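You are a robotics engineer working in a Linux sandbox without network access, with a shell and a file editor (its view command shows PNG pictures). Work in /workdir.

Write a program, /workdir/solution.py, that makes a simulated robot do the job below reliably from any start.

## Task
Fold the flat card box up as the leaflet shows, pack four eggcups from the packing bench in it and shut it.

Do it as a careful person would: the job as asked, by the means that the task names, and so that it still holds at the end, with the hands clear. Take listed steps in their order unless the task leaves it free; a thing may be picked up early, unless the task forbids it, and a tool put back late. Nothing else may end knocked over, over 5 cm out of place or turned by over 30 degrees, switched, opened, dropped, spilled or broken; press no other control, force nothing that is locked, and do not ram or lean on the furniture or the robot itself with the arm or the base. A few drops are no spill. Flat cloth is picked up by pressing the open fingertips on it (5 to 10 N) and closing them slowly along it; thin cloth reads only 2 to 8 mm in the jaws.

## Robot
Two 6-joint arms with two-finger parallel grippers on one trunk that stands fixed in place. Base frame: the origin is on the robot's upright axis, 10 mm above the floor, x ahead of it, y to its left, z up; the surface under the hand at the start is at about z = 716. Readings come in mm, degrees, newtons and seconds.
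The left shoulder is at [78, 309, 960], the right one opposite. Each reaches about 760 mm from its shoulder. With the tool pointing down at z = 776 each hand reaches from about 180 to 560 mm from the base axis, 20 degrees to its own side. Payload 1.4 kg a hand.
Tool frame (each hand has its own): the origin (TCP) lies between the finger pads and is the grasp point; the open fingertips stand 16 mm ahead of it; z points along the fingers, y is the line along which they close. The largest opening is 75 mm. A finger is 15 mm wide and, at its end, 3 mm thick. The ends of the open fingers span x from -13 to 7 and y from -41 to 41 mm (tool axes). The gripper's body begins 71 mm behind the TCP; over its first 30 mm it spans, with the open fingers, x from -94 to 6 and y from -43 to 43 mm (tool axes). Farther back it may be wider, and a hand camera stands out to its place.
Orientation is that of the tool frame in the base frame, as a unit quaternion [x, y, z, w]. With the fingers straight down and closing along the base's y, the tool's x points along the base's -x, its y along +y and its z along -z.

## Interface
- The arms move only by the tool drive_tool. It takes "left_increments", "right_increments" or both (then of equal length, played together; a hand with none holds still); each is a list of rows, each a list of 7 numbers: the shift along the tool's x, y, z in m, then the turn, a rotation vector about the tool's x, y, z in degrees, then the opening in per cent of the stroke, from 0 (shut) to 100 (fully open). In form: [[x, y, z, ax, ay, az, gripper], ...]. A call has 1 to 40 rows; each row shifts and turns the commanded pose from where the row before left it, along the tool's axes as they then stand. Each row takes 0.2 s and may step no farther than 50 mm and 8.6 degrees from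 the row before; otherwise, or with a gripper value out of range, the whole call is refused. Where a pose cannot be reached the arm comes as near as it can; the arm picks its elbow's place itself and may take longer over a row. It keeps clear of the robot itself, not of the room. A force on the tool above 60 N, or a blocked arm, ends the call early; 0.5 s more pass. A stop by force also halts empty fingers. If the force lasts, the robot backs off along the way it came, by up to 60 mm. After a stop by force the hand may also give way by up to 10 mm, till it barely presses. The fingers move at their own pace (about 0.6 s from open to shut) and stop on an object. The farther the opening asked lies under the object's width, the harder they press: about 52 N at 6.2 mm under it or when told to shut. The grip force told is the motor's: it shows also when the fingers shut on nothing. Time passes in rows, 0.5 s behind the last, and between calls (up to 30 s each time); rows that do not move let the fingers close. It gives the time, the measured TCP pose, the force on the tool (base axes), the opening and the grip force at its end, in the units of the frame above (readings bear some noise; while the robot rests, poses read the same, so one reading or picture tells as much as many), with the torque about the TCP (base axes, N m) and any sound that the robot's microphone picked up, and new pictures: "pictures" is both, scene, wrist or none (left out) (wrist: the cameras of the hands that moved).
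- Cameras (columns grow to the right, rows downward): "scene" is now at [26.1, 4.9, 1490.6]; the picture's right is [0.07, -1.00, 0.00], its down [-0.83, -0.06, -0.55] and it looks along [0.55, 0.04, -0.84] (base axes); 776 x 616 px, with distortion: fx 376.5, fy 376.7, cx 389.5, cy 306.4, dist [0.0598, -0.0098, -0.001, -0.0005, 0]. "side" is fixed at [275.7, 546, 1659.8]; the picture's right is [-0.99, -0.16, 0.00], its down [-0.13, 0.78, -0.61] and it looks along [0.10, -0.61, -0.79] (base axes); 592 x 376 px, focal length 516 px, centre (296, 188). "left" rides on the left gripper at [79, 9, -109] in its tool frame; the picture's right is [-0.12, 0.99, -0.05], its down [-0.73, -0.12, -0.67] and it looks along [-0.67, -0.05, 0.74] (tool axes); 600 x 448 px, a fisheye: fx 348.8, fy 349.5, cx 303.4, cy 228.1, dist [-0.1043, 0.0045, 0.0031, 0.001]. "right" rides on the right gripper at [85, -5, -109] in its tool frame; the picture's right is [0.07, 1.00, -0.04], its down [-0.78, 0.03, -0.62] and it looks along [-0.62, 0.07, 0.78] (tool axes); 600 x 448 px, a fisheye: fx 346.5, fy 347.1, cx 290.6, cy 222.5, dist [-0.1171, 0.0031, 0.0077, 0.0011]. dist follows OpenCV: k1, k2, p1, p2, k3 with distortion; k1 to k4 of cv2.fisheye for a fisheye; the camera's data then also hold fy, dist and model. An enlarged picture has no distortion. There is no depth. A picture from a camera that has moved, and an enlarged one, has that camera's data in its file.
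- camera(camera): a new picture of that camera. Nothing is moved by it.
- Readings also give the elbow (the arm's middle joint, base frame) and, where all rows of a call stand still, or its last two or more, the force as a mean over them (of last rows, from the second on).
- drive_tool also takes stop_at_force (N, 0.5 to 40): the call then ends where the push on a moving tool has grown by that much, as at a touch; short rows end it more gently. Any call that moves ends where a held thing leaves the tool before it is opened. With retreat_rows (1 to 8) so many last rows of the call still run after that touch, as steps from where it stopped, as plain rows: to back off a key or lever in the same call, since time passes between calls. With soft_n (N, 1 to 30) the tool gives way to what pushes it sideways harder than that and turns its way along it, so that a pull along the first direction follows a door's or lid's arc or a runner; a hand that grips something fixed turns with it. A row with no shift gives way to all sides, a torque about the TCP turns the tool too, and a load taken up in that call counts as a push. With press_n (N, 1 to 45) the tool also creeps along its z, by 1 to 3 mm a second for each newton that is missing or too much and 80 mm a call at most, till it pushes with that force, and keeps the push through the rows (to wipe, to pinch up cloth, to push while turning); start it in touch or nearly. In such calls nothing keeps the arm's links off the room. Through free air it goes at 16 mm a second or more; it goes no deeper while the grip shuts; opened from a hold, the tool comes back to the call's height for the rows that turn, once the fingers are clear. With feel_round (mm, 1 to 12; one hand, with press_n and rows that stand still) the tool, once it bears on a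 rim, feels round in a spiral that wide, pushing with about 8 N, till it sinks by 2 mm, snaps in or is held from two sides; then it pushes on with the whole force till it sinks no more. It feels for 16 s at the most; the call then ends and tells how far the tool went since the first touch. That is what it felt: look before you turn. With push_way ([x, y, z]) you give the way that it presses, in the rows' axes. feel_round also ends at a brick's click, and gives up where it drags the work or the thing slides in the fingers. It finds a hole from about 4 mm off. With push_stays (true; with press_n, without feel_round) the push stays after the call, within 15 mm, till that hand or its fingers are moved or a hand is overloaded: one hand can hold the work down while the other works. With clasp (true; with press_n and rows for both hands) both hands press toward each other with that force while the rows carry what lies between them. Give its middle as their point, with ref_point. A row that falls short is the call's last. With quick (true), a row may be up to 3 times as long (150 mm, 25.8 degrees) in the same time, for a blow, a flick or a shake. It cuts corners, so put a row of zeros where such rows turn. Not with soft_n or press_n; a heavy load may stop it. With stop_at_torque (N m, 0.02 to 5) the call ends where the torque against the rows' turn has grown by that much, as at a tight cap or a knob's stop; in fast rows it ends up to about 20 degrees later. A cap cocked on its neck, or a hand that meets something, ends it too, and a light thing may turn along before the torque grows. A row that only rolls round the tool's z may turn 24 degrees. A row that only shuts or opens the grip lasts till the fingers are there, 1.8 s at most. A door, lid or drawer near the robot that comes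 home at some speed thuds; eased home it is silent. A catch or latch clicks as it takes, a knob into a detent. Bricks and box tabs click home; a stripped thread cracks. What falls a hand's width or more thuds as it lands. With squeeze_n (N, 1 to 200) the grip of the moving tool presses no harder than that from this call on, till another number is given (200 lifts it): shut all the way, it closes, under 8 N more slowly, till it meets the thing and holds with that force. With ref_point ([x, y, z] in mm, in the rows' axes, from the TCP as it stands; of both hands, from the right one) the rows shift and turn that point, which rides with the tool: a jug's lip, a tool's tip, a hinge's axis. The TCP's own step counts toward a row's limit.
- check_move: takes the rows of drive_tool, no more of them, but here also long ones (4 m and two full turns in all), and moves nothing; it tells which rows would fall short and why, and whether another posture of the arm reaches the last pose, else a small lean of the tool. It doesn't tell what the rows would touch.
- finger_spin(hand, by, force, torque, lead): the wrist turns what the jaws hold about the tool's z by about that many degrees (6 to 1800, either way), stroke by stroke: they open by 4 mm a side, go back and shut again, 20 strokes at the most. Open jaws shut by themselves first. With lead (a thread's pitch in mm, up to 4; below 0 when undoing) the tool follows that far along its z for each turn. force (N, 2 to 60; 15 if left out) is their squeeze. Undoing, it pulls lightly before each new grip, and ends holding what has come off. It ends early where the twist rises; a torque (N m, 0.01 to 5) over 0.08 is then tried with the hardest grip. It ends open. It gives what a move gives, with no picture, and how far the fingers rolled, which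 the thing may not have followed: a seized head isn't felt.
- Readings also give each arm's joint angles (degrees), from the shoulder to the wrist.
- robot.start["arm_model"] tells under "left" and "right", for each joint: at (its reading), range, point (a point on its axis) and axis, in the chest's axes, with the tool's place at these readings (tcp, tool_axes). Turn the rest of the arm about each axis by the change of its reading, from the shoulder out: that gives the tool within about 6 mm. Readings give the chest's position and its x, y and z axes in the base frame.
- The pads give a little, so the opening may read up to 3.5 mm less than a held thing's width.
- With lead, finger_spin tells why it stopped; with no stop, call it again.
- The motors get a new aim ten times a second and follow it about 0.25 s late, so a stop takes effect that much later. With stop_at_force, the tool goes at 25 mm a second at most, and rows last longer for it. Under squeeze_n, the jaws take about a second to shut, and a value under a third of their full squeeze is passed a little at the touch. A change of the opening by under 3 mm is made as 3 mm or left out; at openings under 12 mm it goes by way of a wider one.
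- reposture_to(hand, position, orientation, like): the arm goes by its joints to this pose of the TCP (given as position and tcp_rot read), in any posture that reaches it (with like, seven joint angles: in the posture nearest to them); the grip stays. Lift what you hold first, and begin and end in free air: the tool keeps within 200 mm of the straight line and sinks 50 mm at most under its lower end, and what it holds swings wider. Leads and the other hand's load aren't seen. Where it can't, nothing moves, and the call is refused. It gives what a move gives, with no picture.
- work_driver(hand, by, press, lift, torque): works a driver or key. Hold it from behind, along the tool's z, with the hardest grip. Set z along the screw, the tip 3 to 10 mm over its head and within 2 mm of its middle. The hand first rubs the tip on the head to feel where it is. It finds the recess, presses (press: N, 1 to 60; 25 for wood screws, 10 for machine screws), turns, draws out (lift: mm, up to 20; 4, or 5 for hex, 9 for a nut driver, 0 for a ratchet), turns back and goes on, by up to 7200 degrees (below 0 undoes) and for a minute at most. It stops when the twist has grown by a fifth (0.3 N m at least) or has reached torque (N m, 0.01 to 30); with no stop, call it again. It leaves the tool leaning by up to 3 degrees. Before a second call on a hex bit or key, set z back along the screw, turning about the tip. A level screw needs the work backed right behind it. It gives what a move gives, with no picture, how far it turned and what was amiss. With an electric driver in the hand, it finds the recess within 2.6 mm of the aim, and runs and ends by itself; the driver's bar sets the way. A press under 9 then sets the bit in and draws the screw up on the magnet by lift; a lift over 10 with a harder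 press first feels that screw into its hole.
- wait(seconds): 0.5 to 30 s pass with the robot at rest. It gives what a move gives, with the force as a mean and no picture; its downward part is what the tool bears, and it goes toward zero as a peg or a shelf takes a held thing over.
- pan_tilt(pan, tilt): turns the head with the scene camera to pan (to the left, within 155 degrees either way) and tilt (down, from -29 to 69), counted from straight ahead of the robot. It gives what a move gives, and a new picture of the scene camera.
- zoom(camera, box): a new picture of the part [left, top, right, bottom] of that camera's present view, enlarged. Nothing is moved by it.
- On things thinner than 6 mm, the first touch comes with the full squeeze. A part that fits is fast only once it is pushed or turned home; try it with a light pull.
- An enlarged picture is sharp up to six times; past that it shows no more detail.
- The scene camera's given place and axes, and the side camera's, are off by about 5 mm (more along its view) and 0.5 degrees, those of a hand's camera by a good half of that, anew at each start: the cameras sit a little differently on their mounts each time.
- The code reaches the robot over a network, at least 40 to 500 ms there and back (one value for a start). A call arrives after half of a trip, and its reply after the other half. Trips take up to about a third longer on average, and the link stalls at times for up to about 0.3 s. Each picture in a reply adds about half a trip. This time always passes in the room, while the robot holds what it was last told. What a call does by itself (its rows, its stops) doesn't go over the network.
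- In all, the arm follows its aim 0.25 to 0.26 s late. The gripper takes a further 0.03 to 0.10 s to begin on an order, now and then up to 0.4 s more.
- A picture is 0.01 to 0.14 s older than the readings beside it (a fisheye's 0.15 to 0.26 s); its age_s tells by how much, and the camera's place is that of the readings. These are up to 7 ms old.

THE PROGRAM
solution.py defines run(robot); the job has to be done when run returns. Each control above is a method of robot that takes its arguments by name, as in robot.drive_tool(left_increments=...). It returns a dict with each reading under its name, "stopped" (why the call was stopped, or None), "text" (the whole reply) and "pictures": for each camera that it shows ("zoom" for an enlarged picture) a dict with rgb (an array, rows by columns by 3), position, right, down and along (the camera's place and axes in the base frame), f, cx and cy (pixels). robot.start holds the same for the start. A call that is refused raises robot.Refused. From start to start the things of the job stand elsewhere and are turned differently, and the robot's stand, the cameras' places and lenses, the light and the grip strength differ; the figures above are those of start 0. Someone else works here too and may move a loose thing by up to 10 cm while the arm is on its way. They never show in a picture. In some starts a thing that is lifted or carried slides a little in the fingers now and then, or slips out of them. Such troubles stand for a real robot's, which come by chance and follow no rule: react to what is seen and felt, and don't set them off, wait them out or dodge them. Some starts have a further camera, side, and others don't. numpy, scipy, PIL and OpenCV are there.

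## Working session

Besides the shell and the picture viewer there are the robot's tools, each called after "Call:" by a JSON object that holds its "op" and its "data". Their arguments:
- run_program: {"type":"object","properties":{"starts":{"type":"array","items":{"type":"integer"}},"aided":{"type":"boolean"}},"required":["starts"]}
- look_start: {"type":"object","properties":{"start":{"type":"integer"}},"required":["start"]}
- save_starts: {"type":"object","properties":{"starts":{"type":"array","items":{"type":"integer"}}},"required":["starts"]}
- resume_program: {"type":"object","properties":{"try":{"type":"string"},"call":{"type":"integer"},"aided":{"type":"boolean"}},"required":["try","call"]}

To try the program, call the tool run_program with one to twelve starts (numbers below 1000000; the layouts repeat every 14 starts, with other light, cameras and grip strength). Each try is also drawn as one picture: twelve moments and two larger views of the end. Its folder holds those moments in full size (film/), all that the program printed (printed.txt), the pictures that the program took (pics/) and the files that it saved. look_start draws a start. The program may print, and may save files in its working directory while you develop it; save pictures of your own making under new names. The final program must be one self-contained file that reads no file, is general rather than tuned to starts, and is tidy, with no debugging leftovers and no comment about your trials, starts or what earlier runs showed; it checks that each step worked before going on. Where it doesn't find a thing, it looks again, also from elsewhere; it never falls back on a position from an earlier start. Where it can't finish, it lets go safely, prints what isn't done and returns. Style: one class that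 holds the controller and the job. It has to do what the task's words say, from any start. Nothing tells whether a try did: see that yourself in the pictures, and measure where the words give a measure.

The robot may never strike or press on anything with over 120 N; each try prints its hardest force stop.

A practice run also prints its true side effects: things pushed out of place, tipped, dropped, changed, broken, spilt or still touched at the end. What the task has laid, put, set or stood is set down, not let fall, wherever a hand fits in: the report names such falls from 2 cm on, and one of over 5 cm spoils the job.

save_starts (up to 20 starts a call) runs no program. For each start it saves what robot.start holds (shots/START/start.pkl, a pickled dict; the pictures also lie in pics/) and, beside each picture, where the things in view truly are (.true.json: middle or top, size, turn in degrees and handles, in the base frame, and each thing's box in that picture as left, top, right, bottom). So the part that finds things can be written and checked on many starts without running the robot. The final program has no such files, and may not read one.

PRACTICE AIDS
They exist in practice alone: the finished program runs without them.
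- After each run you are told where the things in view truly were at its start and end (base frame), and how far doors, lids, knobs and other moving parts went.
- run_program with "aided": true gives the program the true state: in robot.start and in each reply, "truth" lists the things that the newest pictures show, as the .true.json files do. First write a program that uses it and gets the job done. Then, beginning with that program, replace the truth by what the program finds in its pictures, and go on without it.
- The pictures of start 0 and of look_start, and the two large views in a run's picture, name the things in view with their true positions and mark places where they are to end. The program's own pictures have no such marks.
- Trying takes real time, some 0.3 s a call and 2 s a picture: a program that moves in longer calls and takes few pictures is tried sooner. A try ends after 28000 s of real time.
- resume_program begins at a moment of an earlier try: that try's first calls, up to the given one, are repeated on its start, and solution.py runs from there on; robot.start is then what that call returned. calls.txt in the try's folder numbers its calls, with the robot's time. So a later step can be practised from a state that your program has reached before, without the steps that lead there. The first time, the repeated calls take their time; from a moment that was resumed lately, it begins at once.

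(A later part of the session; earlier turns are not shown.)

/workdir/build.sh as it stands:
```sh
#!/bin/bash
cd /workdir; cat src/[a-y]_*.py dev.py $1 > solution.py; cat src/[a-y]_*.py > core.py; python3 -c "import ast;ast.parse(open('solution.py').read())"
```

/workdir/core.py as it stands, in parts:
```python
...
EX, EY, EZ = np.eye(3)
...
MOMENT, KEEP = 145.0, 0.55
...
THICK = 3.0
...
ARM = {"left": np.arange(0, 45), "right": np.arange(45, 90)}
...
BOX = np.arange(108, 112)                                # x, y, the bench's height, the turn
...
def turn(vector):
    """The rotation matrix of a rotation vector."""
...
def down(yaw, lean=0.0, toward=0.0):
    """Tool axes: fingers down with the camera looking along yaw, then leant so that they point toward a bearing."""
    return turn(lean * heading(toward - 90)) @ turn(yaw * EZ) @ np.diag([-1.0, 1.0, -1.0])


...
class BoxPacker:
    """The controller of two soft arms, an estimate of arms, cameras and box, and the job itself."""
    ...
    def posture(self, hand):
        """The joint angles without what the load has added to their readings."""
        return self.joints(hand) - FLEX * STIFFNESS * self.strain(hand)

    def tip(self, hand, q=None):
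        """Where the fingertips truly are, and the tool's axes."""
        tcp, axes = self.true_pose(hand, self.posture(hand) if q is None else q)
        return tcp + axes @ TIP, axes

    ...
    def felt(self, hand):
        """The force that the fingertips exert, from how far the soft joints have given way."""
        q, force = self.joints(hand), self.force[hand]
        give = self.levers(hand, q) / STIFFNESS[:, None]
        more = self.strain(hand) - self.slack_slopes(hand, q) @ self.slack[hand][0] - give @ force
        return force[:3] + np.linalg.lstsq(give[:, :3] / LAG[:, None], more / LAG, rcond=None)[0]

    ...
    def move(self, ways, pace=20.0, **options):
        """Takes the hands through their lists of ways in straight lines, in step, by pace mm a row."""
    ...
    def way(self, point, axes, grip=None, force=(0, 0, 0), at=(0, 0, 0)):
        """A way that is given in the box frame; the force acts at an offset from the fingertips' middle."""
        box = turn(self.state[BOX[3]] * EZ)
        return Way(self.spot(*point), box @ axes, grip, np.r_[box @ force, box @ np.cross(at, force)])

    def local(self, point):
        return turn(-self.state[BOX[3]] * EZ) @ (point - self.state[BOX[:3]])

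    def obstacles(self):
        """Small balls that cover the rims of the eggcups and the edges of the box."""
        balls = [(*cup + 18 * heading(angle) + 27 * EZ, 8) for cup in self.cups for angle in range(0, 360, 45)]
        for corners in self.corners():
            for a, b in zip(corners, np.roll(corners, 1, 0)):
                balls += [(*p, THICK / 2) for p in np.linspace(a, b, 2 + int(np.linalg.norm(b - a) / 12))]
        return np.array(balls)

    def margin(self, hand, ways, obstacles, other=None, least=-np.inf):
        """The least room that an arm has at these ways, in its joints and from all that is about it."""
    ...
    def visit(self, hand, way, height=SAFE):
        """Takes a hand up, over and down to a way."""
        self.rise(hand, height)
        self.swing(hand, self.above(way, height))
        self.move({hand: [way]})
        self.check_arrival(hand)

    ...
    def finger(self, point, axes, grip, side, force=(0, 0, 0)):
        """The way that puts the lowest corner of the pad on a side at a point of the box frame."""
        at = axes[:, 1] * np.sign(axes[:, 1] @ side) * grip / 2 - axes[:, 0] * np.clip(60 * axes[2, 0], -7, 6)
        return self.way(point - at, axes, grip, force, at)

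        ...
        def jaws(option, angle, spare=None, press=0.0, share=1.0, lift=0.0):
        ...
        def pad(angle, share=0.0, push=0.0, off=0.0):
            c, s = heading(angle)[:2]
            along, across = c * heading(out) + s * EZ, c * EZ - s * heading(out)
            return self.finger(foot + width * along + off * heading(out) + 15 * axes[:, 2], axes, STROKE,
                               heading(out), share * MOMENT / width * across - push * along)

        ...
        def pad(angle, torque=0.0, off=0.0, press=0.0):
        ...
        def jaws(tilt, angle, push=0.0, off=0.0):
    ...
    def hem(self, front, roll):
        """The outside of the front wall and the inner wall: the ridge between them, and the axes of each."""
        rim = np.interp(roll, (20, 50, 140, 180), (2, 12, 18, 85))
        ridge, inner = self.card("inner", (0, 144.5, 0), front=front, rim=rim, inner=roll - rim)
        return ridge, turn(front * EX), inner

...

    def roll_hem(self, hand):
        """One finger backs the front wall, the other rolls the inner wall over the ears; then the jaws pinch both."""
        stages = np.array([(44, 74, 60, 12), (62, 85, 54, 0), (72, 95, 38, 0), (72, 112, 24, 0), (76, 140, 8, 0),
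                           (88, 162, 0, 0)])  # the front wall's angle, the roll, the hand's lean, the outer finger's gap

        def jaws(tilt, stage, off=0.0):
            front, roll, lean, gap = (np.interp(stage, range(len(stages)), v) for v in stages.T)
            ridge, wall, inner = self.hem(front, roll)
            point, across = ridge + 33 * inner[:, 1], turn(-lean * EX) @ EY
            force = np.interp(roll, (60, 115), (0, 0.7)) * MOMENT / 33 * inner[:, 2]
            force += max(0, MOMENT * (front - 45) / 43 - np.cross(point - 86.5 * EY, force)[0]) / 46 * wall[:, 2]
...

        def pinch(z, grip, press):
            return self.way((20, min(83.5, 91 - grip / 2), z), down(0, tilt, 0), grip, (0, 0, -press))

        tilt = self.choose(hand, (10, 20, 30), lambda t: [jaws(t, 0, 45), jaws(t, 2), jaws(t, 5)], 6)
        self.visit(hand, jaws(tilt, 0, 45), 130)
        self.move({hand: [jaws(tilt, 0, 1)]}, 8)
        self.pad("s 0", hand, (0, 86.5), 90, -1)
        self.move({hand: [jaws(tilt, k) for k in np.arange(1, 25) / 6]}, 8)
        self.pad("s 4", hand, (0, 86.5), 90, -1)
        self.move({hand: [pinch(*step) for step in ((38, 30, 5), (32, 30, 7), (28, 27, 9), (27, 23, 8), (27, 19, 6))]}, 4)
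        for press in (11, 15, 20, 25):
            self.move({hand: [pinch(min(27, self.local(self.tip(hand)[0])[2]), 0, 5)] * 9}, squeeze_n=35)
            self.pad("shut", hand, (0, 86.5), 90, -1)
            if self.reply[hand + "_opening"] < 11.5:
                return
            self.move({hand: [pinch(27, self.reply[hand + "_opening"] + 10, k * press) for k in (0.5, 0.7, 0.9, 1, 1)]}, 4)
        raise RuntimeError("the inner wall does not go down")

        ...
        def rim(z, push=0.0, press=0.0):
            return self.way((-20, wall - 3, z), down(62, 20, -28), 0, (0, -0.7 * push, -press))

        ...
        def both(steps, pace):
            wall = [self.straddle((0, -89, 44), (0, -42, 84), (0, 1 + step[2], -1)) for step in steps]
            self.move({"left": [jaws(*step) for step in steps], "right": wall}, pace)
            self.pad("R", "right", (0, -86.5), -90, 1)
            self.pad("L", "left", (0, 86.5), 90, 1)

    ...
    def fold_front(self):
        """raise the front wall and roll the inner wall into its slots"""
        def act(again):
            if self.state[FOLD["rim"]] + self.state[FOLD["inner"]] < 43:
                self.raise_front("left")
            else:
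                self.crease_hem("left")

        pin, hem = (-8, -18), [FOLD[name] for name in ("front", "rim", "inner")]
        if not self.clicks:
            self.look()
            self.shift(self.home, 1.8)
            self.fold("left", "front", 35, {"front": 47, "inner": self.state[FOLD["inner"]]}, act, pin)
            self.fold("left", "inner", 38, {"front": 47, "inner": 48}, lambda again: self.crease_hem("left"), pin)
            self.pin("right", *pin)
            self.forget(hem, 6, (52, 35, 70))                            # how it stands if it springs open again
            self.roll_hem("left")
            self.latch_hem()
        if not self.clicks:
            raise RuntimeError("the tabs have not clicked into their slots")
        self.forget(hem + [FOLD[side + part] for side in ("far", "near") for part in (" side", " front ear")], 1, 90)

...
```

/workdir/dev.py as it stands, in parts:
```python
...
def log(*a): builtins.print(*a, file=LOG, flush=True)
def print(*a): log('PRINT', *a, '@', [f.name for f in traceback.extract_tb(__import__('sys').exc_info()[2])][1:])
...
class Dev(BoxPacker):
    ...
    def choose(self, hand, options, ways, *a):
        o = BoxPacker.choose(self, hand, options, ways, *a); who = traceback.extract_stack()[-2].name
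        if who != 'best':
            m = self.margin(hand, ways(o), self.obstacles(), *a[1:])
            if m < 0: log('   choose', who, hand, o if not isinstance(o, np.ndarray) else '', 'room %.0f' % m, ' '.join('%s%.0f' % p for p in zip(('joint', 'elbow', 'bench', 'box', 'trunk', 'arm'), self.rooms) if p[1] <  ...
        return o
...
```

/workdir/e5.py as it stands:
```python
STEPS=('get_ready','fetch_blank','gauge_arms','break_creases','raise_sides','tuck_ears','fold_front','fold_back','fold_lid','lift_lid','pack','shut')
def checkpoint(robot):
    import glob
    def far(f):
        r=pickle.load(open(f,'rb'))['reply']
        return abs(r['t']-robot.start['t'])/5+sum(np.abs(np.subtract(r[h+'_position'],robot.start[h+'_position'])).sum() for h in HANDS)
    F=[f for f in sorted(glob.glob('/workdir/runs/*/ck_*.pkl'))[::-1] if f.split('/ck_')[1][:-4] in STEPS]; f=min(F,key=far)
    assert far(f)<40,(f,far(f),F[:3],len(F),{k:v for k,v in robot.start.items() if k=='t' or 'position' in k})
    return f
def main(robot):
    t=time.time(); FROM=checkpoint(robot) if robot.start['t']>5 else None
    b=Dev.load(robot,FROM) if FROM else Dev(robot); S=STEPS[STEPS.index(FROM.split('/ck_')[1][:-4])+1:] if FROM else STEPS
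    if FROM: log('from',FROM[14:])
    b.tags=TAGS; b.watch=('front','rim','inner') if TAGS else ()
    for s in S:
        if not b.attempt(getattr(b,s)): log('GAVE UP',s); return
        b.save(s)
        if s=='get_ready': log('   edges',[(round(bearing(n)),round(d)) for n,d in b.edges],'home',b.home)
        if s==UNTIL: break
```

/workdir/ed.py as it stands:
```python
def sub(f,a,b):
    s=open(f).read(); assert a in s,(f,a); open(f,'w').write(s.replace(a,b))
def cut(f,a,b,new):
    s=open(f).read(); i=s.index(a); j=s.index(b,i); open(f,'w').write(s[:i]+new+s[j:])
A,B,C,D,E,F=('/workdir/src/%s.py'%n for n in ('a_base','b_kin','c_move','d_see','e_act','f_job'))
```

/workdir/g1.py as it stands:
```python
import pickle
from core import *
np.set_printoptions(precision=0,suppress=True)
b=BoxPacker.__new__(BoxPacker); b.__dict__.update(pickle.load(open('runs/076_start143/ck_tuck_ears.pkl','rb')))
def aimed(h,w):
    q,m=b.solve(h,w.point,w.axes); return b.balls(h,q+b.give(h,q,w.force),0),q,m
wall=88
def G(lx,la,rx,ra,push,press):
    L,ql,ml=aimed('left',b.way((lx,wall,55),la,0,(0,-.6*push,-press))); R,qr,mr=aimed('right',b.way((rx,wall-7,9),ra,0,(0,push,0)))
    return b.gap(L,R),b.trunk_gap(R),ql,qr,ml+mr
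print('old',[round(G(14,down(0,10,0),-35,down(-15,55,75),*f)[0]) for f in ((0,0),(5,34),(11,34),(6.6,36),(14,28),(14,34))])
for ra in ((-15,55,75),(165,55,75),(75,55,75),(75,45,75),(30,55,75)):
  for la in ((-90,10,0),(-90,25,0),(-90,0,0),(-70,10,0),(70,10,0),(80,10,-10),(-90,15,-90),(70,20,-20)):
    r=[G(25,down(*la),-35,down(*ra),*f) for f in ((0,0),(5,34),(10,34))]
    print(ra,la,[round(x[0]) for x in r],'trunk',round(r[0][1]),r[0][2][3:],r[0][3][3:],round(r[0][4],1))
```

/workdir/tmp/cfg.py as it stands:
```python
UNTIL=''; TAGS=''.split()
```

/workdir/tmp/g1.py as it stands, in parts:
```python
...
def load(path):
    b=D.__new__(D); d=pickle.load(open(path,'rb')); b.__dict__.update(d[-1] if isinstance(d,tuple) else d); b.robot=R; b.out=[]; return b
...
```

```bash
cd /workdir && ls runs/086_start150/film runs/086_start150/pics | head -30; sed -n '474,480p;508,512p;535,540p' runs/086_start150/calls.txt | tr '\n' ';'; grep -n "def down" -A8 src/a_base.py
```

```text
runs/086_start150/film:
00_0s.png
01_43s.png
02_82s.png
03_141s.png
04_240s.png
05_378s.png
06_525s.png
07_726s.png
08_865s.png
09_1020s.png
10_1200s.png
11_1396s.png

runs/086_start150/pics:
000_left.json
000_left.png
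000_right.json
000_right.png
000_scene.json
000_scene.png
000_side.json
000_side.png
007_scene.json
007_scene.png
008_zoom.json
008_zoom.png
009_scene.json
009_scene.png
013_right.json
474 1194.0 s drive_tool;475 1195.8 s drive_tool;476 1198.5 s drive_tool;477 1200.1 s drive_tool;478 1201.9 s drive_tool;479 1204.6 s drive_tool;480 1206.6 s drive_tool;508 1277.7 s drive_tool;509 1283.2 s drive_tool;510 1285.6 s drive_tool;511 1288.1 s drive_tool;512 1289.9 s drive_tool;535 1346.6 s drive_tool;536 1352.1 s drive_tool;537 1354.5 s drive_tool;538 1357.0 s drive_tool;539 1358.8 s drive_tool;540 1361.5 s drive_tool;111:def down(yaw, lean=0.0, toward=0.0):
112-    """Tool axes: fingers down with the camera looking along yaw, then leant so that they point toward a bearing."""
113-    return turn(lean * heading(toward - 90)) @ turn(yaw * EZ) @ np.diag([-1.0, 1.0, -1.0])
114-
115-
116-def project(picture, local):
117-    """The pixels of points that are given in a camera's own axes."""
118-    x, y, z = np.moveaxis(np.asarray(local, float), -1, 0)
119-    k = picture.get("dist")
```

View /workdir/runs/086_start150/film/10_1200s.png

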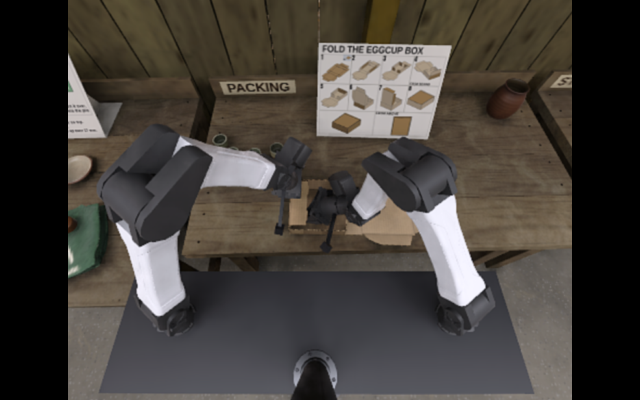

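```bash
cd /workdir && cat > tmp/g2.py <<'EOF'
import sys; sys.path.insert(0,'/workdir/tmp')
from g1 import *
for f in ('086_start150/p468','086_start147/p433','086_start148/p453','082_start148/p403'):
    b=load('/workdir/runs/'+f+'.pkl')
    def choose(h,o,w,*a):
        for t in o: m=b.margin(h,w(t),b.obstacles()); print(f,t,'%.1f'%m,b.rooms.round())
        return o[0]
    b.choose=choose; b.roll_hem('left'); print(b.state[ARM['left']][:9].round(1), b.state[BOX])
EOF
./py tmp/g2.py
```

```text
086_start150/p468 10 -1.5 [27. 44. 40. -2. 36. 19.]
086_start150/p468 20 -3.5 [29. 52. 41. -4. 36. 23.]
086_start150/p468 30 -1.4 [29. 59. 40. -1. 36. 25.]
[-0.8  1.2 -4.6  9.   1.  -0.9  0.   0.1  1.3] [387.3  -7.5 738.8  -1.8]
086_start147/p433 10 0.2 [27. 38. 40.  0. 36. 28.]
086_start147/p433 20 -1.8 [30. 46. 41. -2. 36. 28.]
086_start147/p433 30 -0.8 [36. 53. 40. -1. 36. 27.]
[ 0.5 -0.8  0.4 -2.2  0.9  1.6  0.1  0.1  0.4] [393.1  -7.1 733.3  -0.2]
086_start148/p453 10 0.0 [32. 41. 40.  0. 36. 25.]
086_start148/p453 20 -2.2 [36. 48. 41. -2. 36. 25.]
086_start148/p453 30 -1.2 [31. 54. 40. -1. 36. 25.]
[-1.5  0.1 -0.5  2.8 -2.8  0.1  0.   0.1  0.5] [406.4  -8.5 731.    1.7]
082_start148/p403 10 -0.0 [33. 42. 40. -0. 36. 26.]
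082_start148/p403 20 -2.8 [37. 49. 41. -3. 36. 25.]
082_start148/p403 30 -2.1 [27. 55. 40. -2. 34. 26.]
[-1.5 -0.  -0.4  2.8 -2.9  0.2  0.   0.1  0.4] [396.8 -13.2 731.2   2.6]
```

```bash
cd /workdir && cat > tmp/g3.py <<'EOF'
import sys; sys.path.insert(0,'/workdir/tmp')
from g1 import *
for d in sorted(glob.glob('/workdir/runs/%s_*'%sys.argv[1])):
    out=[]
    for prev,s in zip(STEPS[3:8],STEPS[4:9]):
        if not os.path.exists(d+'/ck_%s.pkl'%prev): continue
        b=load(d+'/ck_%s.pkl'%prev)
        def choose(h,o,w,*a):
            o=BoxPacker.choose(b,h,o,w,*a); n=traceback.extract_stack()[-2].name
            if n!='view': m=b.margin(h,w(o),b.obstacles(),*a[1:]); out.append('%s%s:%.0f%s'%(n[:4],np.round(o).astype(int),m,'jebxta'[b.rooms.argmin()]))
            return o
        b.choose=choose
        if s=='fold_front':
            c=b.call
            def call(*a,**k): n=b.clicks; r=c(*a,**k); b.clicks=n+('latch_hem' in [f.name for f in traceback.extract_stack()]); return r
            b.call=call
        try: getattr(b,s)()
        except RuntimeError as e: out.append(str(e))
    print(d[-3:],b.home,*out)
EOF
./py tmp/g3.py 086 | tr -s ' ' | sed 's/\[ /[/g'
```

```text
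147 [398. -5. 0.] stan[0 30 -15]:20x hold[50 35 -90]:3a stan[0 30 -15]:21x hold[25 43 -70]:4a tuck47:6x tuck40:9x hold[0 35 70]:3t tuck47:6x tuck40:8x rais10:25x crea30:8a roll30:6x hold[0 35 -90]:1x swin30:18j stan[0 30 -15]:19x hold[25 35 -70]:2x stan[0 30 -15]:23x hold[0 43 -53]:3a stan[0 30 -15]:24x hold[0 43 -70]:3x
148 [398. -5. 0.] stan[0 30 -15]:12x hold[50 43 -90]:8a stan[0 30 -15]:23x hold[25 43 -70]:3a tuck47:6x tuck40:9x hold[0 35 70]:10x tuck47:5x tuck40:8x rais10:26x crea30:6a roll30:6x hold[0 35 -90]:1x swin20:4j stan[0 30 -15]:19x hold[25 43 -90]:3x stan[0 30 -15]:25x hold[25 35 -70]:7a stan[0 30 -15]:27x hold[25 35 -70]:8a
149 [398. -5. 0.] stan[0 30 -15]:11x hold[25 43 -90]:4a stan[0 30 -15]:23x hold[25 35 -70]:3a tuck47:6x tuck40:10x hold[0 35 70]:9x tuck47:5x tuck47:7x rais10:30x crea30:9a roll30:6x hold[0 35 -90]:1x swin30:8j stan[0 30 -15]:19x hold[25 35 -90]:5a stan[0 30 -15]:25x hold[0 43 -53]:3a stan[0 30 -15]:24x hold[0 35 -70]:4a
150 [398. -5. 0.] stan[0 30 -15]:23x hold[50 43 -90]:6a stan[0 30 -15]:12x hold[50 35 -70]:6t hold[0 35 -90]:12x tuck47:6x tuck40:10x hold[0 35 90]:7x tuck47:6x tuck40:8x rais10:30x crea30:13a roll30:6x
151 [398. -5. 0.] stan[0 30 -15]:22e hold[50 35 -90]:2a stan[0 30 -15]:12x hold[25 43 -70]:4a
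152 [398. -5. 0.] stan[0 30 -15]:23e hold[50 35 -90]:5a stan[0 30 -15]:12x hold[25 35 -70]:2a tuck47:6x tuck40:8x hold[0 35 90]:7x tuck47:6x tuck40:8x rais10:30x crea30:4a roll30:5x hold[0 35 -90]:1x swin20:4j stan[0 30 -15]:20x hold[25 35 -90]:4a stan[0 30 -15]:25x hold[0 35 -70]:3a stan[0 30 -15]:22t hold[0 35 -70]:3a
154 [398. -5. 0.] stan[0 30 -15]:14x hold[50 43 -90]:8a stan[0 30 -15]:23x hold[50 35 -70]:6a hold[0 35 -70]:7t tuck47:5x tuck40:7x hold[0 35 70]:8t tuck47:6x tuck40:8x rais10:27x crea30:5a roll30:5x hold[0 35 -90]:1x swin20:9j stan[0 30 -15]:18x hold[25 43 -90]:3x stan[0 30 -15]:22j hold[25 35 -70]:4a stan[0 30 -15]:26x hold[25 35 -70]:7a
```

```bash
cd /workdir && cp -r src tmp/src_086 && cat e8.py && diff <(sed -n '/def latch_hem/,/def swing_back/p' tmp/src_082/e_act.py) <(sed -n '/def latch_hem/,/def swing_back/p' src/e_act.py); for d in runs/086_start14[789] runs/082_start153 runs/076_start14[01]; do echo $d; grep -E "\. [0-9]+ (stop|10|push [0-9]+|40) " -A0 $d/log.txt | sed 's/T\[[^]]*\]//; s/flap=.*//' | tr -s ' ' | grep -v '^--' | head -4; grep "checkpoint fold_front" $d/log.txt | grep -o "front=.*inner=[0-9.]*"; done
```

```text
def main(robot):
    b=Dev.load(robot,checkpoint(robot)); b.tags='s shut stop 10 push 40'.split(); b.watch=('front','rim','inner','far front ear','near front ear','far side','near side')
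    try: b.fold_front()
    except RuntimeError as e: log(e)
7c7
<             return self.way((22, wall - 3, z), down(70, 15, -20), 0, (0, -0.6 * push, -press))
---
>             return self.way((-20, wall - 3, z), down(62, 20, -28), 0, (0, -0.7 * push, -press))
18c18
<         self.move({"left": [rim(58), rim(57, press=10), rim(55, press=16)]}, 4)
---
>         self.move({"left": [rim(58), rim(57, press=4), rim(56, press=8)]}, 4)
20,22c20,22
<         for push in (5, 8, 11):
<             steps = [(push * k, press) for k, press in ((0.7, 16), (1, 16), (1, 16), (1, 22), (1, 28), (1, 34), (0.6, 36))]
<             self.move({"left": [rim(55, *step) for step in steps], "right": [stop(-7, 10, push) for push, _ in steps]})
---
>         for push in (7, 9, 11):
>             steps = list(zip(push * np.array([0.5, 0.8, 1, 1, 1, 1, 1, 1, 0.8, 0.5]), (8, 8, 8, 8, 11, 15, 20, 26, 30, 30)))
>             self.move({"left": [rim(55, *step) for step in steps], "right": [stop(-5, 10, push) for push, _ in steps]})
27c27
<         self.move({"left": [rim(55, press=25)], "right": [stop(-8, 9), stop(-25, 15)]})
---
>         self.move({"left": [rim(55, press=20)], "right": [stop(-8, 9), stop(-25, 15)]})
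runs/086_start147
 . 444 stop u -5.7 v 39 z 7.6 Fu 0.2 Fv -0.6 Fz -9.4 g 0.0 38 front=90.5 rim=57.9 inner=121.5 
 . 447 10 u -4.2 v 21 z 58.4 Fu -1.1 Fv -0.8 Fz -10.3 g 0.0 38 front=90.5 rim=58.4 inner=120.2 
 . 448 push 7 u -6.2 v 37 z 7.4 Fu 3.3 Fv -0.3 Fz -0.4 g 0.0 38 front=90.5 rim=71.5 inner=108.6 
 . 448 40 u -3.8 v 24 z 53.2 Fu -1.9 Fv 0.6 Fz -30.7 g 0.0 38 front=90.5 rim=71.5 inner=108.6 
front=89.6 rim=78.4 inner=100.6
runs/086_start148
 . 462 stop u -8.0 v 36 z 5.4 Fu -0.5 Fv 0.2 Fz -8.3 g 0.0 42 front=90.5 rim=57.5 inner=121.4 
 . 465 10 u -6.2 v 21 z 57.7 Fu -0.4 Fv -0.5 Fz -9.4 g 0.0 38 front=90.5 rim=57.5 inner=120.0 
 . 466 push 7 u -5.5 v 36 z 8.9 Fu 1.7 Fv 0.2 Fz 0.6 g 0.0 42 front=90.4 rim=72.6 inner=107.6 
 . 466 40 u -9.7 v 26 z 51.3 Fu -0.1 Fv 1.1 Fz -28.3 g 0.0 38 front=90.4 rim=72.6 inner=107.6 
front=89.5 rim=79.7 inner=99.4
runs/086_start149
 . 502 stop u -7.8 v 39 z 5.7 Fu -1.3 Fv 0.6 Fz -8.0 g 0.0 42 front=90.6 rim=56.6 inner=122.2 
 . 505 10 u -4.3 v 21 z 57.9 Fu -0.5 Fv -0.4 Fz -9.0 g 0.0 42 front=90.5 rim=56.1 inner=120.1 
 . 506 push 7 u -5.0 v 41 z 6.9 Fu 0.2 Fv 0.5 Fz 1.5 g 0.0 42 front=90.5 rim=82.9 inner=97.6 
 . 506 40 u -4.5 v 23 z 51.1 Fu -1.0 Fv 1.1 Fz -28.9 g 0.0 42 front=90.5 rim=82.9 inner=97.6 
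front=89.5 rim=82.6 inner=96.5
runs/082_start153
 . 412 stop u -7.5 v 37 z 7.0 Fu -0.4 Fv 0.0 Fz -8.5 g 0.0 45 front=90.6 rim=57.8 inner=121.5 
 . 415 10 u -6.1 v -22 z 57.4 Fu 0.1 Fv 0.1 Fz -15.7 g 0.0 43 front=89.8 rim=72.9 inner=106.1 
 . 416 push 5 u -7.1 v 37 z 9.7 Fu 1.1 Fv 0.1 Fz 0.7 g 0.0 45 front=90.5 rim=89.4 inner=91.1 
 . 416 40 u -7.6 v -19 z 50.8 Fu 0.6 Fv 1.7 Fz -32.6 g 0.0 42 front=90.5 rim=89.4 inner=91.1 
front=89.4 rim=88.1 inner=91.1
runs/076_start140
 . 446 stop u -10.1 v 31 z 5.2 Fu 4.3 Fv 0.4 Fz -9.1 g 0.0 40 front=90.5 rim=59.7 inner=119.8 
 . 448 10 u -0.4 v -10 z 50.5 Fu 1.2 Fv 0.4 Fz -13.8 g 0.0 40 front=87.6 rim=43.1 inner=108.1 
 . 449 push 5 u 4.2 v 40 z 5.2 Fu -2.8 Fv 0.5 Fz 4.6 g 0.0 40 front=89.0 rim=47.5 inner=113.7 
 . 449 40 u 11.9 v 21 z 1.3 Fu 3.3 Fv 3.1 Fz -13.1 g 0.0 40 front=89.0 rim=47.5 inner=113.7 
runs/076_start141
 . 439 stop u -6.6 v 36 z 6.6 Fu 1.6 Fv 0.3 Fz -8.2 g 0.0 38 front=90.6 rim=57.8 inner=121.4 
 . 441 10 u -2.5 v -11 z 57.2 Fu -0.2 Fv -0.1 Fz -17.0 g 0.0 35 front=90.4 rim=62.1 inner=117.2 
 . 442 push 5 u -6.5 v 37 z 8.3 Fu 0.9 Fv 0.1 Fz 1.4 g 0.0 38 front=90.5 rim=78.2 inner=102.1 
 . 442 40 u -2.0 v -7 z 51.4 Fu -1.3 Fv 0.4 Fz -34.6 g 0.0 34 front=90.5 rim=78.2 inner=102.1 
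front=89.5 rim=81.4 inner=97.7
```

```bash
cd /workdir && cat > tmp/ed1.py <<'EOF'
from ed import *
sub(E,'''        self.move({hand: [jaws(tilt, k) for k in np.arange(1, 25) / 6]}, 8)
        self.pad("s 4", hand, (0, 86.5), 90, -1)
''','''        for part in range(8):  # SPLIT
            self.move({hand: [jaws(tilt, part / 2 + k) for k in np.arange(1, 4) / 6]}, 8)
            self.pad("s %.1f" % (part / 2 + .5), hand, (0, 86.5), 90, -1)
''')
sub(E,'''self.move({"left": [rim(55, press=20)], "right"''','''self.move({"left": [rim(55, press=32)], "right"''')
EOF
./py tmp/ed1.py && ./build.sh "e4.py tmp/cfg.py e5.py e8.py" && cat > tmp/g4.py <<'EOF'
import sys; sys.path.insert(0,'/workdir/tmp')
from g1 import *
for f in ('086_start151/p315','086_start151/p340'):
    b=load('/workdir/runs/'+f+'.pkl'); p,A=b.tip('left',b.goal['left']); print(b.local(p),A[:,2],b.local(b.tip('left')[0]), b.local(BoxPacker.tip(b,'left',BoxPacker.posture(b,'left'))[0]), b.felt('left'))
EOF
./py tmp/g4.py
```

```text
[-25.  55.   6.] [ 0.  -0.6 -0.8] [-25.  55.   6.] [-33.3  55.6   3.4] [ -0.    1.5 -27.3]
[-25.  30.   6.] [-0.1 -0.7 -0.7] [-25.  30.   6.] [-31.6  27.4   5.5] [  0.4   0.8 -28. ]
```

Call:
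{"op": "resume_program", "data": {"try": "086_start150", "call": 446, "aided": true}}

```text
start 150: the program ran to its end; ended at 1231 s after 67 calls; force stops 0; side effects: the hand isn't clear of cup box; picture: runs/087_start150/film.png
truly, at the start (base frame, mm): flat card box middle [518.0, -193.0, 729.0], turned 147.0 degrees; eggcup middle [341.0, 7.0, 745.0], turned -51.0 degrees; flat card box inside top [517.0, -194.0, 730.0], turned 147.0 degrees; eggcup middle [386.0, 183.0, 745.0], turned 73.0 degrees; eggcup middle [398.0, 111.0, 745.0], turned -124.0 degrees; eggcup middle [501.0, 56.0, 745.0], turned 161.0 degrees; flat card box right back ear middle [368.0, -230.0, 729.0], turned to 0.0 degrees (shut 90.0, open 0.0); flat card box right side middle [428.0, -135.0, 729.0], turned to -0.0 degrees (shut 90.0, open 0.0); flat card box right lid wing middle [317.0, -329.0, 729.0], turned to 0.0 degrees (shut 90.0, open 0.0); flat card box back wall middle [458.0, -288.0, 729.0], turned to -0.0 degrees (shut 90.0, open 0.0); flat card box right front ear middle [488.0, -40.0, 729.0], turned to -0.0 degrees (shut 90.0, open 0.0); flat card box lid middle [400.0, -378.0, 729.0], turned to 0.0 degrees (shut 90.0, open 0.0); flat card box front wall middle [578.0, -98.0, 729.0], turned to -0.0 degrees (shut 90.0, open 0.0); flat card box inner wall middle [609.0, -50.0, 729.0], turned to -0.0 degrees (shut 90.0, open 0.0); flat card box wall top middle [594.0, -74.0, 729.0], turned to -0.0 degrees (shut 90.0, open 0.0); flat card box lid flap middle [345.0, -464.0, 729.0], turned to 0.0 degrees (shut 90.0, open 0.0)
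truly, at the end (base frame, mm): flat card box middle [388.0, -8.0, 729.0], turned 178.0 degrees; eggcup middle [601.0, 293.0, 745.0], turned -168.0 degrees; flat card box inside top [388.0, -9.0, 730.0], turned 178.0 degrees; eggcup middle [597.0, 215.0, 745.0], turned -109.0 degrees; eggcup middle [621.0, 136.0, 745.0], turned 73.0 degrees; eggcup middle [663.0, 347.0, 745.0], turned 24.0 degrees; flat card box right front ear middle [339.0, 78.0, 755.0], turned to 89.6 degrees (shut 90.0, open 0.0); flat card box wall top middle [391.0, 76.0, 780.0], turned to 80.4 degrees (shut 90.0, open 0.0); flat card box inner wall middle [391.0, 72.0, 756.0], turned to 98.7 degrees (shut 90.0, open 0.0); flat card box right side middle [306.0, -4.0, 754.0], turned to 88.8 degrees (shut 90.0, open 0.0); flat card box front wall middle [391.0, 79.0, 754.0], turned to 89.5 degrees (shut 90.0, open 0.0); flat card box left front ear middle [444.0, 74.0, 755.0], turned to 89.6 degrees (shut 90.0, open 0.0); flat card box right back ear middle [331.0, -91.0, 755.0], turned to 84.6 degrees (shut 90.0, open 0.0); flat card box left side middle [470.0, -11.0, 754.0], turned to 88.8 degrees (shut 90.0, open 0.0); flat card box left back ear middle [439.0, -96.0, 755.0], turned to 82.5 degrees (shut 90.0, open 0.0); flat card box back wall middle [384.0, -120.0, 729.0], turned to -0.0 degrees (shut 90.0, open 0.0)
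truly, parts that move: flat card box right back ear turns from 90 (shut) to 0 (open) degrees: 0 at the start, -69.3 to 145.9 on the way, 84.6 at the end; flat card box right side turns from 90 (shut) to 0 (open) degrees: -0 at the start, -0 to 158.1 on the way, 88.8 at the end; flat card box right lid wing turns from 90 (shut) to 0 (open) degrees: 0 at the start, 0 to 48.4 on the way, 22.2 at the end; flat card box back wall turns from 90 (shut) to 0 (open) degrees: -0 at the start, -2.3 to 0.2 on the way, -0 at the end; flat card box right front ear turns from 90 (shut) to 0 (open) degrees: -0 at the start, -69.4 to 140.1 on the way, 89.6 at the end; flat card box lid turns from 90 (shut) to 0 (open) degrees: 0 at the start, -0.2 to 0.1 on the way, -0 at the end; flat card box front wall turns from 90 (shut) to 0 (open) degrees: -0 at the start, -0.3 to 90.6 on the way, 89.5 at the end; flat card box inner wall turns from 90 (shut) to 0 (open) degrees: -0 at the start, -0.6 to 125.9 on the way, 98.7 at the end
```

```bash
cd /workdir && sed 's/T\[[^]]*\]//' runs/087_start150/log.txt | tr -s ' ' | tail -24; grep -E "torque|bent" runs/086_start15[14]/log.txt | sed 's/T\[\([^]]*\)\].*/\1/' | tr -s ' ' | cut -c 15- | sed 's/.log.txt//' | head -12
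```

```text
 . 474 s 0.5 u 14.2 v -12 z 71.1 Fu -2.0 Fv -0.3 Fz -1.5 g 44.1 0 front=60.5 rim=2.7 inner=57.4 FFE=86.4 NFE=83.3 FS=86.3 NS=81.7
 . 476 s 1.0 u -0.1 v -12 z 70.3 Fu -0.5 Fv 0.6 Fz -0.8 g 40.9 0 front=67.1 rim=3.9 inner=62.5 FFE=86.7 NFE=84.8 FS=86.3 NS=81.6
 . 478 s 1.5 u -8.2 v -11 z 68.9 Fu -1.3 Fv -0.0 Fz -1.8 g 40.9 1 front=69.4 rim=5.3 inner=69.7 FFE=87.0 NFE=85.3 FS=86.2 NS=81.6
 . 480 s 2.0 u -15.6 v -11 z 67.6 Fu -3.4 Fv -2.1 Fz -4.9 g 38.0 0 front=74.2 rim=5.6 inner=72.5 FFE=87.6 NFE=86.4 FS=86.2 NS=81.6
 . 482 s 2.5 u -18.7 v -10 z 65.1 Fu -4.4 Fv -3.7 Fz -7.6 g 37.7 0 front=74.5 rim=7.7 inner=77.2 FFE=87.7 NFE=86.4 FS=86.1 NS=81.6
 . 484 s 3.0 u -19.7 v -10 z 61.3 Fu -4.1 Fv -4.3 Fz -8.8 g 34.8 0 front=75.4 rim=8.4 inner=84.0 FFE=87.8 NFE=86.6 FS=86.1 NS=81.6
 . 486 s 3.5 u -21.7 v -9 z 56.4 Fu -4.6 Fv -6.0 Fz -11.9 g 31.9 1 front=77.7 rim=8.6 inner=91.0 FFE=88.1 NFE=87.1 FS=86.1 NS=81.6
 . 488 s 4.0 u -22.6 v -8 z 52.9 Fu -3.7 Fv -6.5 Fz -11.6 g 29.3 2 front=80.6 rim=9.2 inner=96.8 FFE=88.4 NFE=87.7 FS=86.1 NS=81.8
 . 491 shut u -17.8 v -10 z 32.1 Fu -0.3 Fv -3.6 Fz -10.2 g 14.8 26 front=90.4 rim=32.2 inner=125.6 FFE=89.9 NFE=89.9 FS=86.7 NS=86.6
 . 494 shut u -12.9 v -9 z 18.1 Fu 0.6 Fv -1.0 Fz -5.7 g 9.3 27 front=90.6 rim=53.1 inner=123.9 FFE=90.0 NFE=90.0 FS=87.5 NS=87.5
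 !! gap 3 trunk 62
 !! gap 7 trunk 62
 . 498 stop u -11.5 v 37 z 4.8 Fu -0.0 Fv -0.4 Fz -8.1 g 0.0 39 front=90.5 rim=58.1 inner=121.2 FFE=90.0 NFE=90.0 FS=87.8 NS=87.8
 . 498 left u -11.0 v -10 z 17.8 Fu 0.5 Fv -0.8 Fz -5.6 g 8.4 27 front=90.5 rim=58.1 inner=121.2 FFE=90.0 NFE=90.0 FS=87.8 NS=87.8
 !! gap 6 trunk 62
 . 502 10 u -9.1 v 22 z 55.8 Fu -0.4 Fv -0.5 Fz -8.9 g 0.0 35 front=90.2 rim=54.7 inner=118.6 FFE=89.7 NFE=89.7 FS=87.8 NS=87.8
 . 504 push 7 u -6.6 v 36 z 11.2 Fu 2.0 Fv -0.5 Fz 0.5 g 0.0 40 front=90.2 rim=64.7 inner=115.0 FFE=89.7 NFE=89.7 FS=88.1 NS=88.1
 . 505 40 u -13.4 v 26 z 48.7 Fu 1.6 Fv 2.4 Fz -25.1 g 0.0 35 front=90.2 rim=65.4 inner=114.3 FFE=89.7 NFE=89.7 FS=88.1 NS=88.1
 . 507 push 9 u -6.4 v 36 z 11.3 Fu 2.5 Fv -0.4 Fz 1.1 g 0.0 40 front=90.1 rim=71.4 inner=108.7 FFE=89.7 NFE=89.7 FS=88.4 NS=88.4
 . 508 40 u -14.5 v 26 z 48.2 Fu 0.7 Fv 2.1 Fz -25.9 g 0.0 35 front=90.1 rim=72.1 inner=108.0 FFE=89.6 NFE=89.6 FS=88.4 NS=88.4
 . 510 push 11 u -6.0 v 36 z 12.2 Fu 3.9 Fv -0.6 Fz 1.0 g 0.0 39 front=90.2 rim=77.8 inner=102.5 FFE=89.7 NFE=89.7 FS=88.7 NS=88.7
 . 511 40 u -14.0 v 26 z 47.0 Fu -0.5 Fv 1.9 Fz -27.5 g 0.0 35 front=90.2 rim=78.5 inner=101.9 FFE=89.7 NFE=89.7 FS=88.7 NS=88.7
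 >> 512 heard: click, click
 . 513 off u -7.8 v 20 z 88.0 Fu -1.3 Fv -1.1 Fz -3.1 g 0.0 35 front=89.5 rim=80.4 inner=98.7 FFE=89.6 NFE=89.6 FS=88.8 NS=88.8
151: . 318 torque 145 u 1.6 v -28 z 34.1 Fu -4.4 Fv 2.6 Fz -2.6 g 50.4 3 379 -6 730 -8 t0
151: . 319 torque 191 u -4.6 v -29 z 33.4 Fu -5.5 Fv 2.1 Fz -1.4 g 50.4 2 374 -5 730 -10 t0
151: . 321 bent u -41.4 v -56 z 1.2 Fu -7.2 Fv 3.8 Fz -15.1 g 51.3 6 329 5 730 -26 t0
151: . 343 torque 145 u -5.5 v -21 z 34.9 Fu -4.4 Fv -0.1 Fz -0.2 g 50.4 2 351 -13 730 -28 t0
151: . 345 bent u -33.9 v -42 z 1.1 Fu -6.7 Fv -0.1 Fz -13.5 g 50.4 2 324 -7 730 -39 t0
151: . 367 torque 145 u -7.0 v -25 z 32.9 Fu -4.1 Fv 0.1 Fz 0.3 g 50.4 1 330 -12 730 -41 t0
151: . 369 bent u -30.6 v -43 z 1.6 Fu -6.1 Fv -0.7 Fz -15.5 g 50.4 2 308 -3 730 -50 t0
154: . 297 torque 145 u -14.3 v -17 z 30.8 Fu -3.0 Fv 0.1 Fz -1.1 g 50.3 1 408 -22 717 1 t0
154: . 299 bent u -26.1 v -17 z 20.8 Fu -6.1 Fv 0.0 Fz -13.6 g 50.7 3 408 -22 717 1 t0
154: . 317 torque 145 u -19.4 v -18 z 30.9 Fu -3.1 Fv -0.4 Fz 0.6 g 50.2 1 407 -22 717 0 t0
154: . 319 bent u -30.3 v -18 z 18.7 Fu -6.3 Fv -0.3 Fz -14.8 g 50.5 3 407 -22 717 0 t0
154: . 337 torque 145 u -5.3 v 15 z 39.5 Fu -4.3 Fv -0.5 Fz -2.4 g 50.3 2 407 -21 717 0 t0
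```

```bash
cd /workdir && cat > tmp/ed1.py <<'EOF'
from ed import *
sub(E,'''        for part in range(8):  # SPLIT
            self.move({hand: [jaws(tilt, part / 2 + k) for k in np.arange(1, 4) / 6]}, 8)
            self.pad("s %.1f" % (part / 2 + .5), hand, (0, 86.5), 90, -1)
''','''        self.move({hand: [jaws(tilt, k) for k in np.arange(1, 33) / 8]}, 8)
        self.pad("s 4 %d" % tilt, hand, (0, 86.5), 90, -1)
''')
sub(E,'(62, 85, 54, 0), (72, 95, 38, 0), (72, 112, 24, 0), (76, 140, 8, 0),','(62, 85, 60, 2), (72, 95, 50, 0), (72, 112, 36, 0), (76, 140, 20, 0),')
EOF
./py tmp/ed1.py && ./build.sh "e4.py tmp/cfg.py e5.py e8.py"
```

```text
(no output)
```

Call:
{"op": "resume_program", "data": {"try": "086_start150", "call": 446, "aided": true}}

```text
start 150: the program ran to its end; ended at 1232 s after 56 calls; force stops 0; side effects: the hand isn't clear of cup box; picture: runs/088_start150/film.png
truly, at the start (base frame, mm): flat card box middle [518.0, -193.0, 729.0], turned 147.0 degrees; eggcup middle [341.0, 7.0, 745.0], turned -51.0 degrees; flat card box inside top [517.0, -194.0, 730.0], turned 147.0 degrees; eggcup middle [386.0, 183.0, 745.0], turned 73.0 degrees; eggcup middle [398.0, 111.0, 745.0], turned -124.0 degrees; eggcup middle [501.0, 56.0, 745.0], turned 161.0 degrees; flat card box right back ear middle [368.0, -230.0, 729.0], turned to 0.0 degrees (shut 90.0, open 0.0); flat card box right side middle [428.0, -135.0, 729.0], turned to -0.0 degrees (shut 90.0, open 0.0); flat card box right lid wing middle [317.0, -329.0, 729.0], turned to 0.0 degrees (shut 90.0, open 0.0); flat card box back wall middle [458.0, -288.0, 729.0], turned to -0.0 degrees (shut 90.0, open 0.0); flat card box right front ear middle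 [488.0, -40.0, 729.0], turned to -0.0 degrees (shut 90.0, open 0.0); flat card box lid middle [400.0, -378.0, 729.0], turned to 0.0 degrees (shut 90.0, open 0.0); flat card box front wall middle [578.0, -98.0, 729.0], turned to -0.0 degrees (shut 90.0, open 0.0); flat card box inner wall middle [609.0, -50.0, 729.0], turned to -0.0 degrees (shut 90.0, open 0.0); flat card box wall top middle [594.0, -74.0, 729.0], turned to -0.0 degrees (shut 90.0, open 0.0); flat card box lid flap middle [345.0, -464.0, 729.0], turned to 0.0 degrees (shut 90.0, open 0.0)
truly, at the end (base frame, mm): flat card box middle [389.0, -8.0, 729.0], turned 178.0 degrees; eggcup middle [601.0, 293.0, 745.0], turned -168.0 degrees; eggcup middle [597.0, 215.0, 745.0], turned -109.0 degrees; eggcup middle [621.0, 136.0, 745.0], turned 73.0 degrees; eggcup middle [663.0, 347.0, 745.0], turned 24.0 degrees; flat card box right front ear middle [339.0, 77.0, 755.0], turned to 89.6 degrees (shut 90.0, open 0.0); flat card box wall top middle [392.0, 75.0, 780.0], turned to 80.7 degrees (shut 90.0, open 0.0); flat card box inner wall middle [392.0, 71.0, 756.0], turned to 98.4 degrees (shut 90.0, open 0.0); flat card box right side middle [307.0, -5.0, 754.0], turned to 88.8 degrees (shut 90.0, open 0.0); flat card box front wall middle [392.0, 78.0, 754.0], turned to 89.5 degrees (shut 90.0, open 0.0); flat card box left front ear middle [444.0, 73.0, 755.0], turned to 89.6 degrees (shut 90.0, open 0.0); flat card box right back ear middle [332.0, -92.0, 755.0], turned to 84.6 degrees (shut 90.0, open 0.0); flat card box left side middle [471.0, -11.0, 754.0], turned to 88.8 degrees (shut 90.0, open 0.0); flat card box left back ear middle [439.0, -97.0, 755.0], turned to 82.5 degrees (shut 90.0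, open 0.0); flat card box back wall middle [384.0, -121.0, 729.0], turned to -0.0 degrees (shut 90.0, open 0.0); flat card box lid middle [380.0, -227.0, 729.0], turned to 0.0 degrees (shut 90.0, open 0.0)
truly, parts that move: flat card box right back ear turns from 90 (shut) to 0 (open) degrees: 0 at the start, 0 to 84.7 on the way, 84.6 at the end; flat card box right side turns from 90 (shut) to 0 (open) degrees: -0 at the start, -0 to 88.8 on the way, 88.8 at the end; flat card box right lid wing turns from 90 (shut) to 0 (open) degrees: 0 at the start, 0 to 0 on the way, 0 at the end; flat card box back wall turns from 90 (shut) to 0 (open) degrees: -0 at the start, -1.5 to 0.1 on the way, -0 at the end; flat card box right front ear turns from 90 (shut) to 0 (open) degrees: -0 at the start, -0 to 93.4 on the way, 89.6 at the end; flat card box lid turns from 90 (shut) to 0 (open) degrees: 0 at the start, 0 to 0 on the way, 0 at the end; flat card box front wall turns from 90 (shut) to 0 (open) degrees: -0 at the start, -0 to 90.9 on the way, 89.5 at the end; flat card box inner wall turns from 90 (shut) to 0 (open) degrees: -0 at the start, -0 to 126.1 on the way, 98.4 at the end
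```

```bash
cd /workdir; sed 's/T\[[^]]*\]//' runs/088_start150/log.txt | tr -s ' ' | sed -n '/ s 0 /,$p'
```

```text
 . 472 s 0 u 31.1 v -14 z 73.9 Fu -3.2 Fv -1.6 Fz -1.2 g 47.0 0 front=51.7 rim=1.5 inner=52.0 FFE=86.4 NFE=81.5 FS=86.3 NS=82.5
 . 474 s 4 30 u -26.8 v -7 z 57.2 Fu -7.2 Fv -9.3 Fz -15.3 g 25.8 2 front=90.9 rim=6.7 inner=76.7 FFE=99.5 NFE=93.4 FS=85.8 NS=81.6
 . 477 shut u -17.1 v -8 z 48.6 Fu -3.7 Fv -10.9 Fz -22.4 g 14.8 26 front=90.5 rim=4.7 inner=116.8 FFE=90.0 NFE=90.2 FS=85.8 NS=82.7
 . 480 shut u -18.3 v -9 z 35.9 Fu -1.3 Fv -6.0 Fz -13.7 g 15.4 26 front=90.4 rim=26.7 inner=125.7 FFE=89.9 NFE=89.9 FS=86.3 NS=86.3
 . 483 shut u -12.0 v -7 z 13.9 Fu 0.5 Fv -1.6 Fz -5.7 g 8.7 35 front=90.6 rim=55.3 inner=123.4 FFE=90.0 NFE=90.0 FS=87.5 NS=87.5
 !! gap 2 trunk 62
 !! gap 5 trunk 62
 . 487 stop u -11.8 v 37 z 4.8 Fu -0.1 Fv -0.1 Fz -8.5 g 0.0 39 front=90.5 rim=58.6 inner=120.8 FFE=90.0 NFE=90.0 FS=87.8 NS=87.8
 . 487 left u -11.2 v -7 z 13.7 Fu 0.3 Fv -1.8 Fz -6.1 g 8.4 34 front=90.5 rim=58.6 inner=120.8 FFE=90.0 NFE=90.0 FS=87.8 NS=87.8
 !! gap 4 trunk 62
 . 491 10 u -9.4 v 22 z 56.2 Fu -0.6 Fv -0.8 Fz -9.3 g 0.0 35 front=90.2 rim=55.1 inner=118.3 FFE=89.7 NFE=89.7 FS=87.8 NS=87.8
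 . 493 push 7 u -6.9 v 35 z 14.4 Fu 2.7 Fv -0.5 Fz -0.2 g 0.0 39 front=90.1 rim=67.3 inner=112.5 FFE=89.7 NFE=89.7 FS=88.2 NS=88.2
 . 494 40 u -14.4 v 27 z 48.6 Fu 1.1 Fv 1.8 Fz -26.6 g 0.0 36 front=90.1 rim=67.9 inner=111.8 FFE=89.6 NFE=89.6 FS=88.2 NS=88.2
 . 496 push 9 u -6.6 v 36 z 14.4 Fu 3.1 Fv -0.3 Fz 0.5 g 0.0 39 front=90.2 rim=74.9 inner=105.3 FFE=89.7 NFE=89.7 FS=88.5 NS=88.5
 . 497 40 u -15.8 v 27 z 47.3 Fu 1.6 Fv 2.6 Fz -24.9 g 0.0 35 front=90.2 rim=75.8 inner=104.5 FFE=89.7 NFE=89.7 FS=88.6 NS=88.6
 >> 498 heard: click, click
 . 499 push 11 u -6.7 v 36 z 14.2 Fu 4.1 Fv -0.3 Fz 0.5 g 0.0 39 front=90.3 rim=79.6 inner=100.8 FFE=89.8 NFE=89.8 FS=88.8 NS=88.8
 . 500 40 u -15.8 v 26 z 46.9 Fu 0.3 Fv 2.2 Fz -25.7 g 0.0 35 front=90.3 rim=79.6 inner=100.8 FFE=89.8 NFE=89.8 FS=88.8 NS=88.8
 . 502 off u -8.2 v 22 z 85.6 Fu -0.0 Fv -0.2 Fz -0.8 g 0.0 36 front=89.5 rim=80.7 inner=98.4 FFE=89.6 NFE=89.6 FS=88.8 NS=88.8
```

```bash
cd /workdir && cat > tmp/ed1.py <<'EOF'
from ed import *
cut(E,'    def roll_hem','    def latch_hem','''    def roll_hem(self):
        """One finger backs the front wall, the other rolls the inner wall over the ears; then the jaws pinch both."""
        stages = np.array([(44, 74, 60, 12), (62, 85, 54, 0), (72, 95, 38, 0), (72, 112, 24, 0), (76, 140, 8, 0)])

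        def jaws(stage, off=0.0):
            front, roll, lean, gap = (np.interp(stage, range(len(stages)), v) for v in stages.T)
            ridge, wall, inner = self.hem(front, roll)
            point, across = ridge + 33 * inner[:, 1], turn(-lean * EX) @ EY
            force = np.interp(roll, (60, 115), (0, 0.7)) * MOMENT / 33 * inner[:, 2]
            force += max(0, MOMENT * (front - 45) / 43 - np.cross(point - 86.5 * EY, force)[0]) / 46 * wall[:, 2]
            grip = ((wall @ [0, 53, -THICK / 2] + (0, 86.5, THICK / 2) - point)
                    @ (across if front + lean < 90 else wall[:, 2] / (wall[:, 2] @ across)))
            return self.finger(point + (13, off, 0), turn(-lean * EX) @ down(0, 10, 0), grip + gap, -EY, force * (off == 0))

        def pinch(z, grip, press):
            return self.way((20, min(83.5, 91 - grip / 2), z), down(0, 10, 0), grip, (0, 0, -press))

        def height():
            return self.local(self.tip("left")[0])[2]

        self.visit("left", jaws(0, 45), 130)
        self.move({"left": [jaws(0, 1)]}, 8)
        self.pad("s 0", "left", (0, 86.5), 90, -1)
        self.move({"left": [jaws(k) for k in np.arange(1, 33) / 8]}, 8)
        self.pad("s 4", "left", (0, 86.5), 90, -1)
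        self.move({"left": [pinch(*step) for step in ((38, 30, 5), (32, 30, 7), (28, 27, 9), (27, 23, 8), (27, 19, 6))]}, 4)
        for press in (11, 15, 20, 25):
            self.move({"left": [pinch(min(27, height()), 0, 5)] * 9}, squeeze_n=35)
            self.pad("shut", "left", (0, 86.5), 90, -1)
            width = self.reply["left_opening"]
            if width < 4:
                break
            if width < 11.5 and height() < 36:
                return
            self.move({"left": [pinch(27, width + 10, k * press) for k in (0.5, 0.7, 0.9, 1, 1)]}, 4)
        raise RuntimeError("the inner wall does not go down")

''')
sub(F,'self.roll_hem("left")','self.roll_hem()')
sub('dev.py',"""            if m < 0: log('   choose'""","""            if who in ('crease_hem', 'swing_back', 'raise_front'): log('   ch', who, o)
            elif m < 0: log('   choose'""")
EOF
./py tmp/ed1.py && ./build.sh "e4.py tmp/cfg.py e5.py e8.py"
```

```text
(no output)
```

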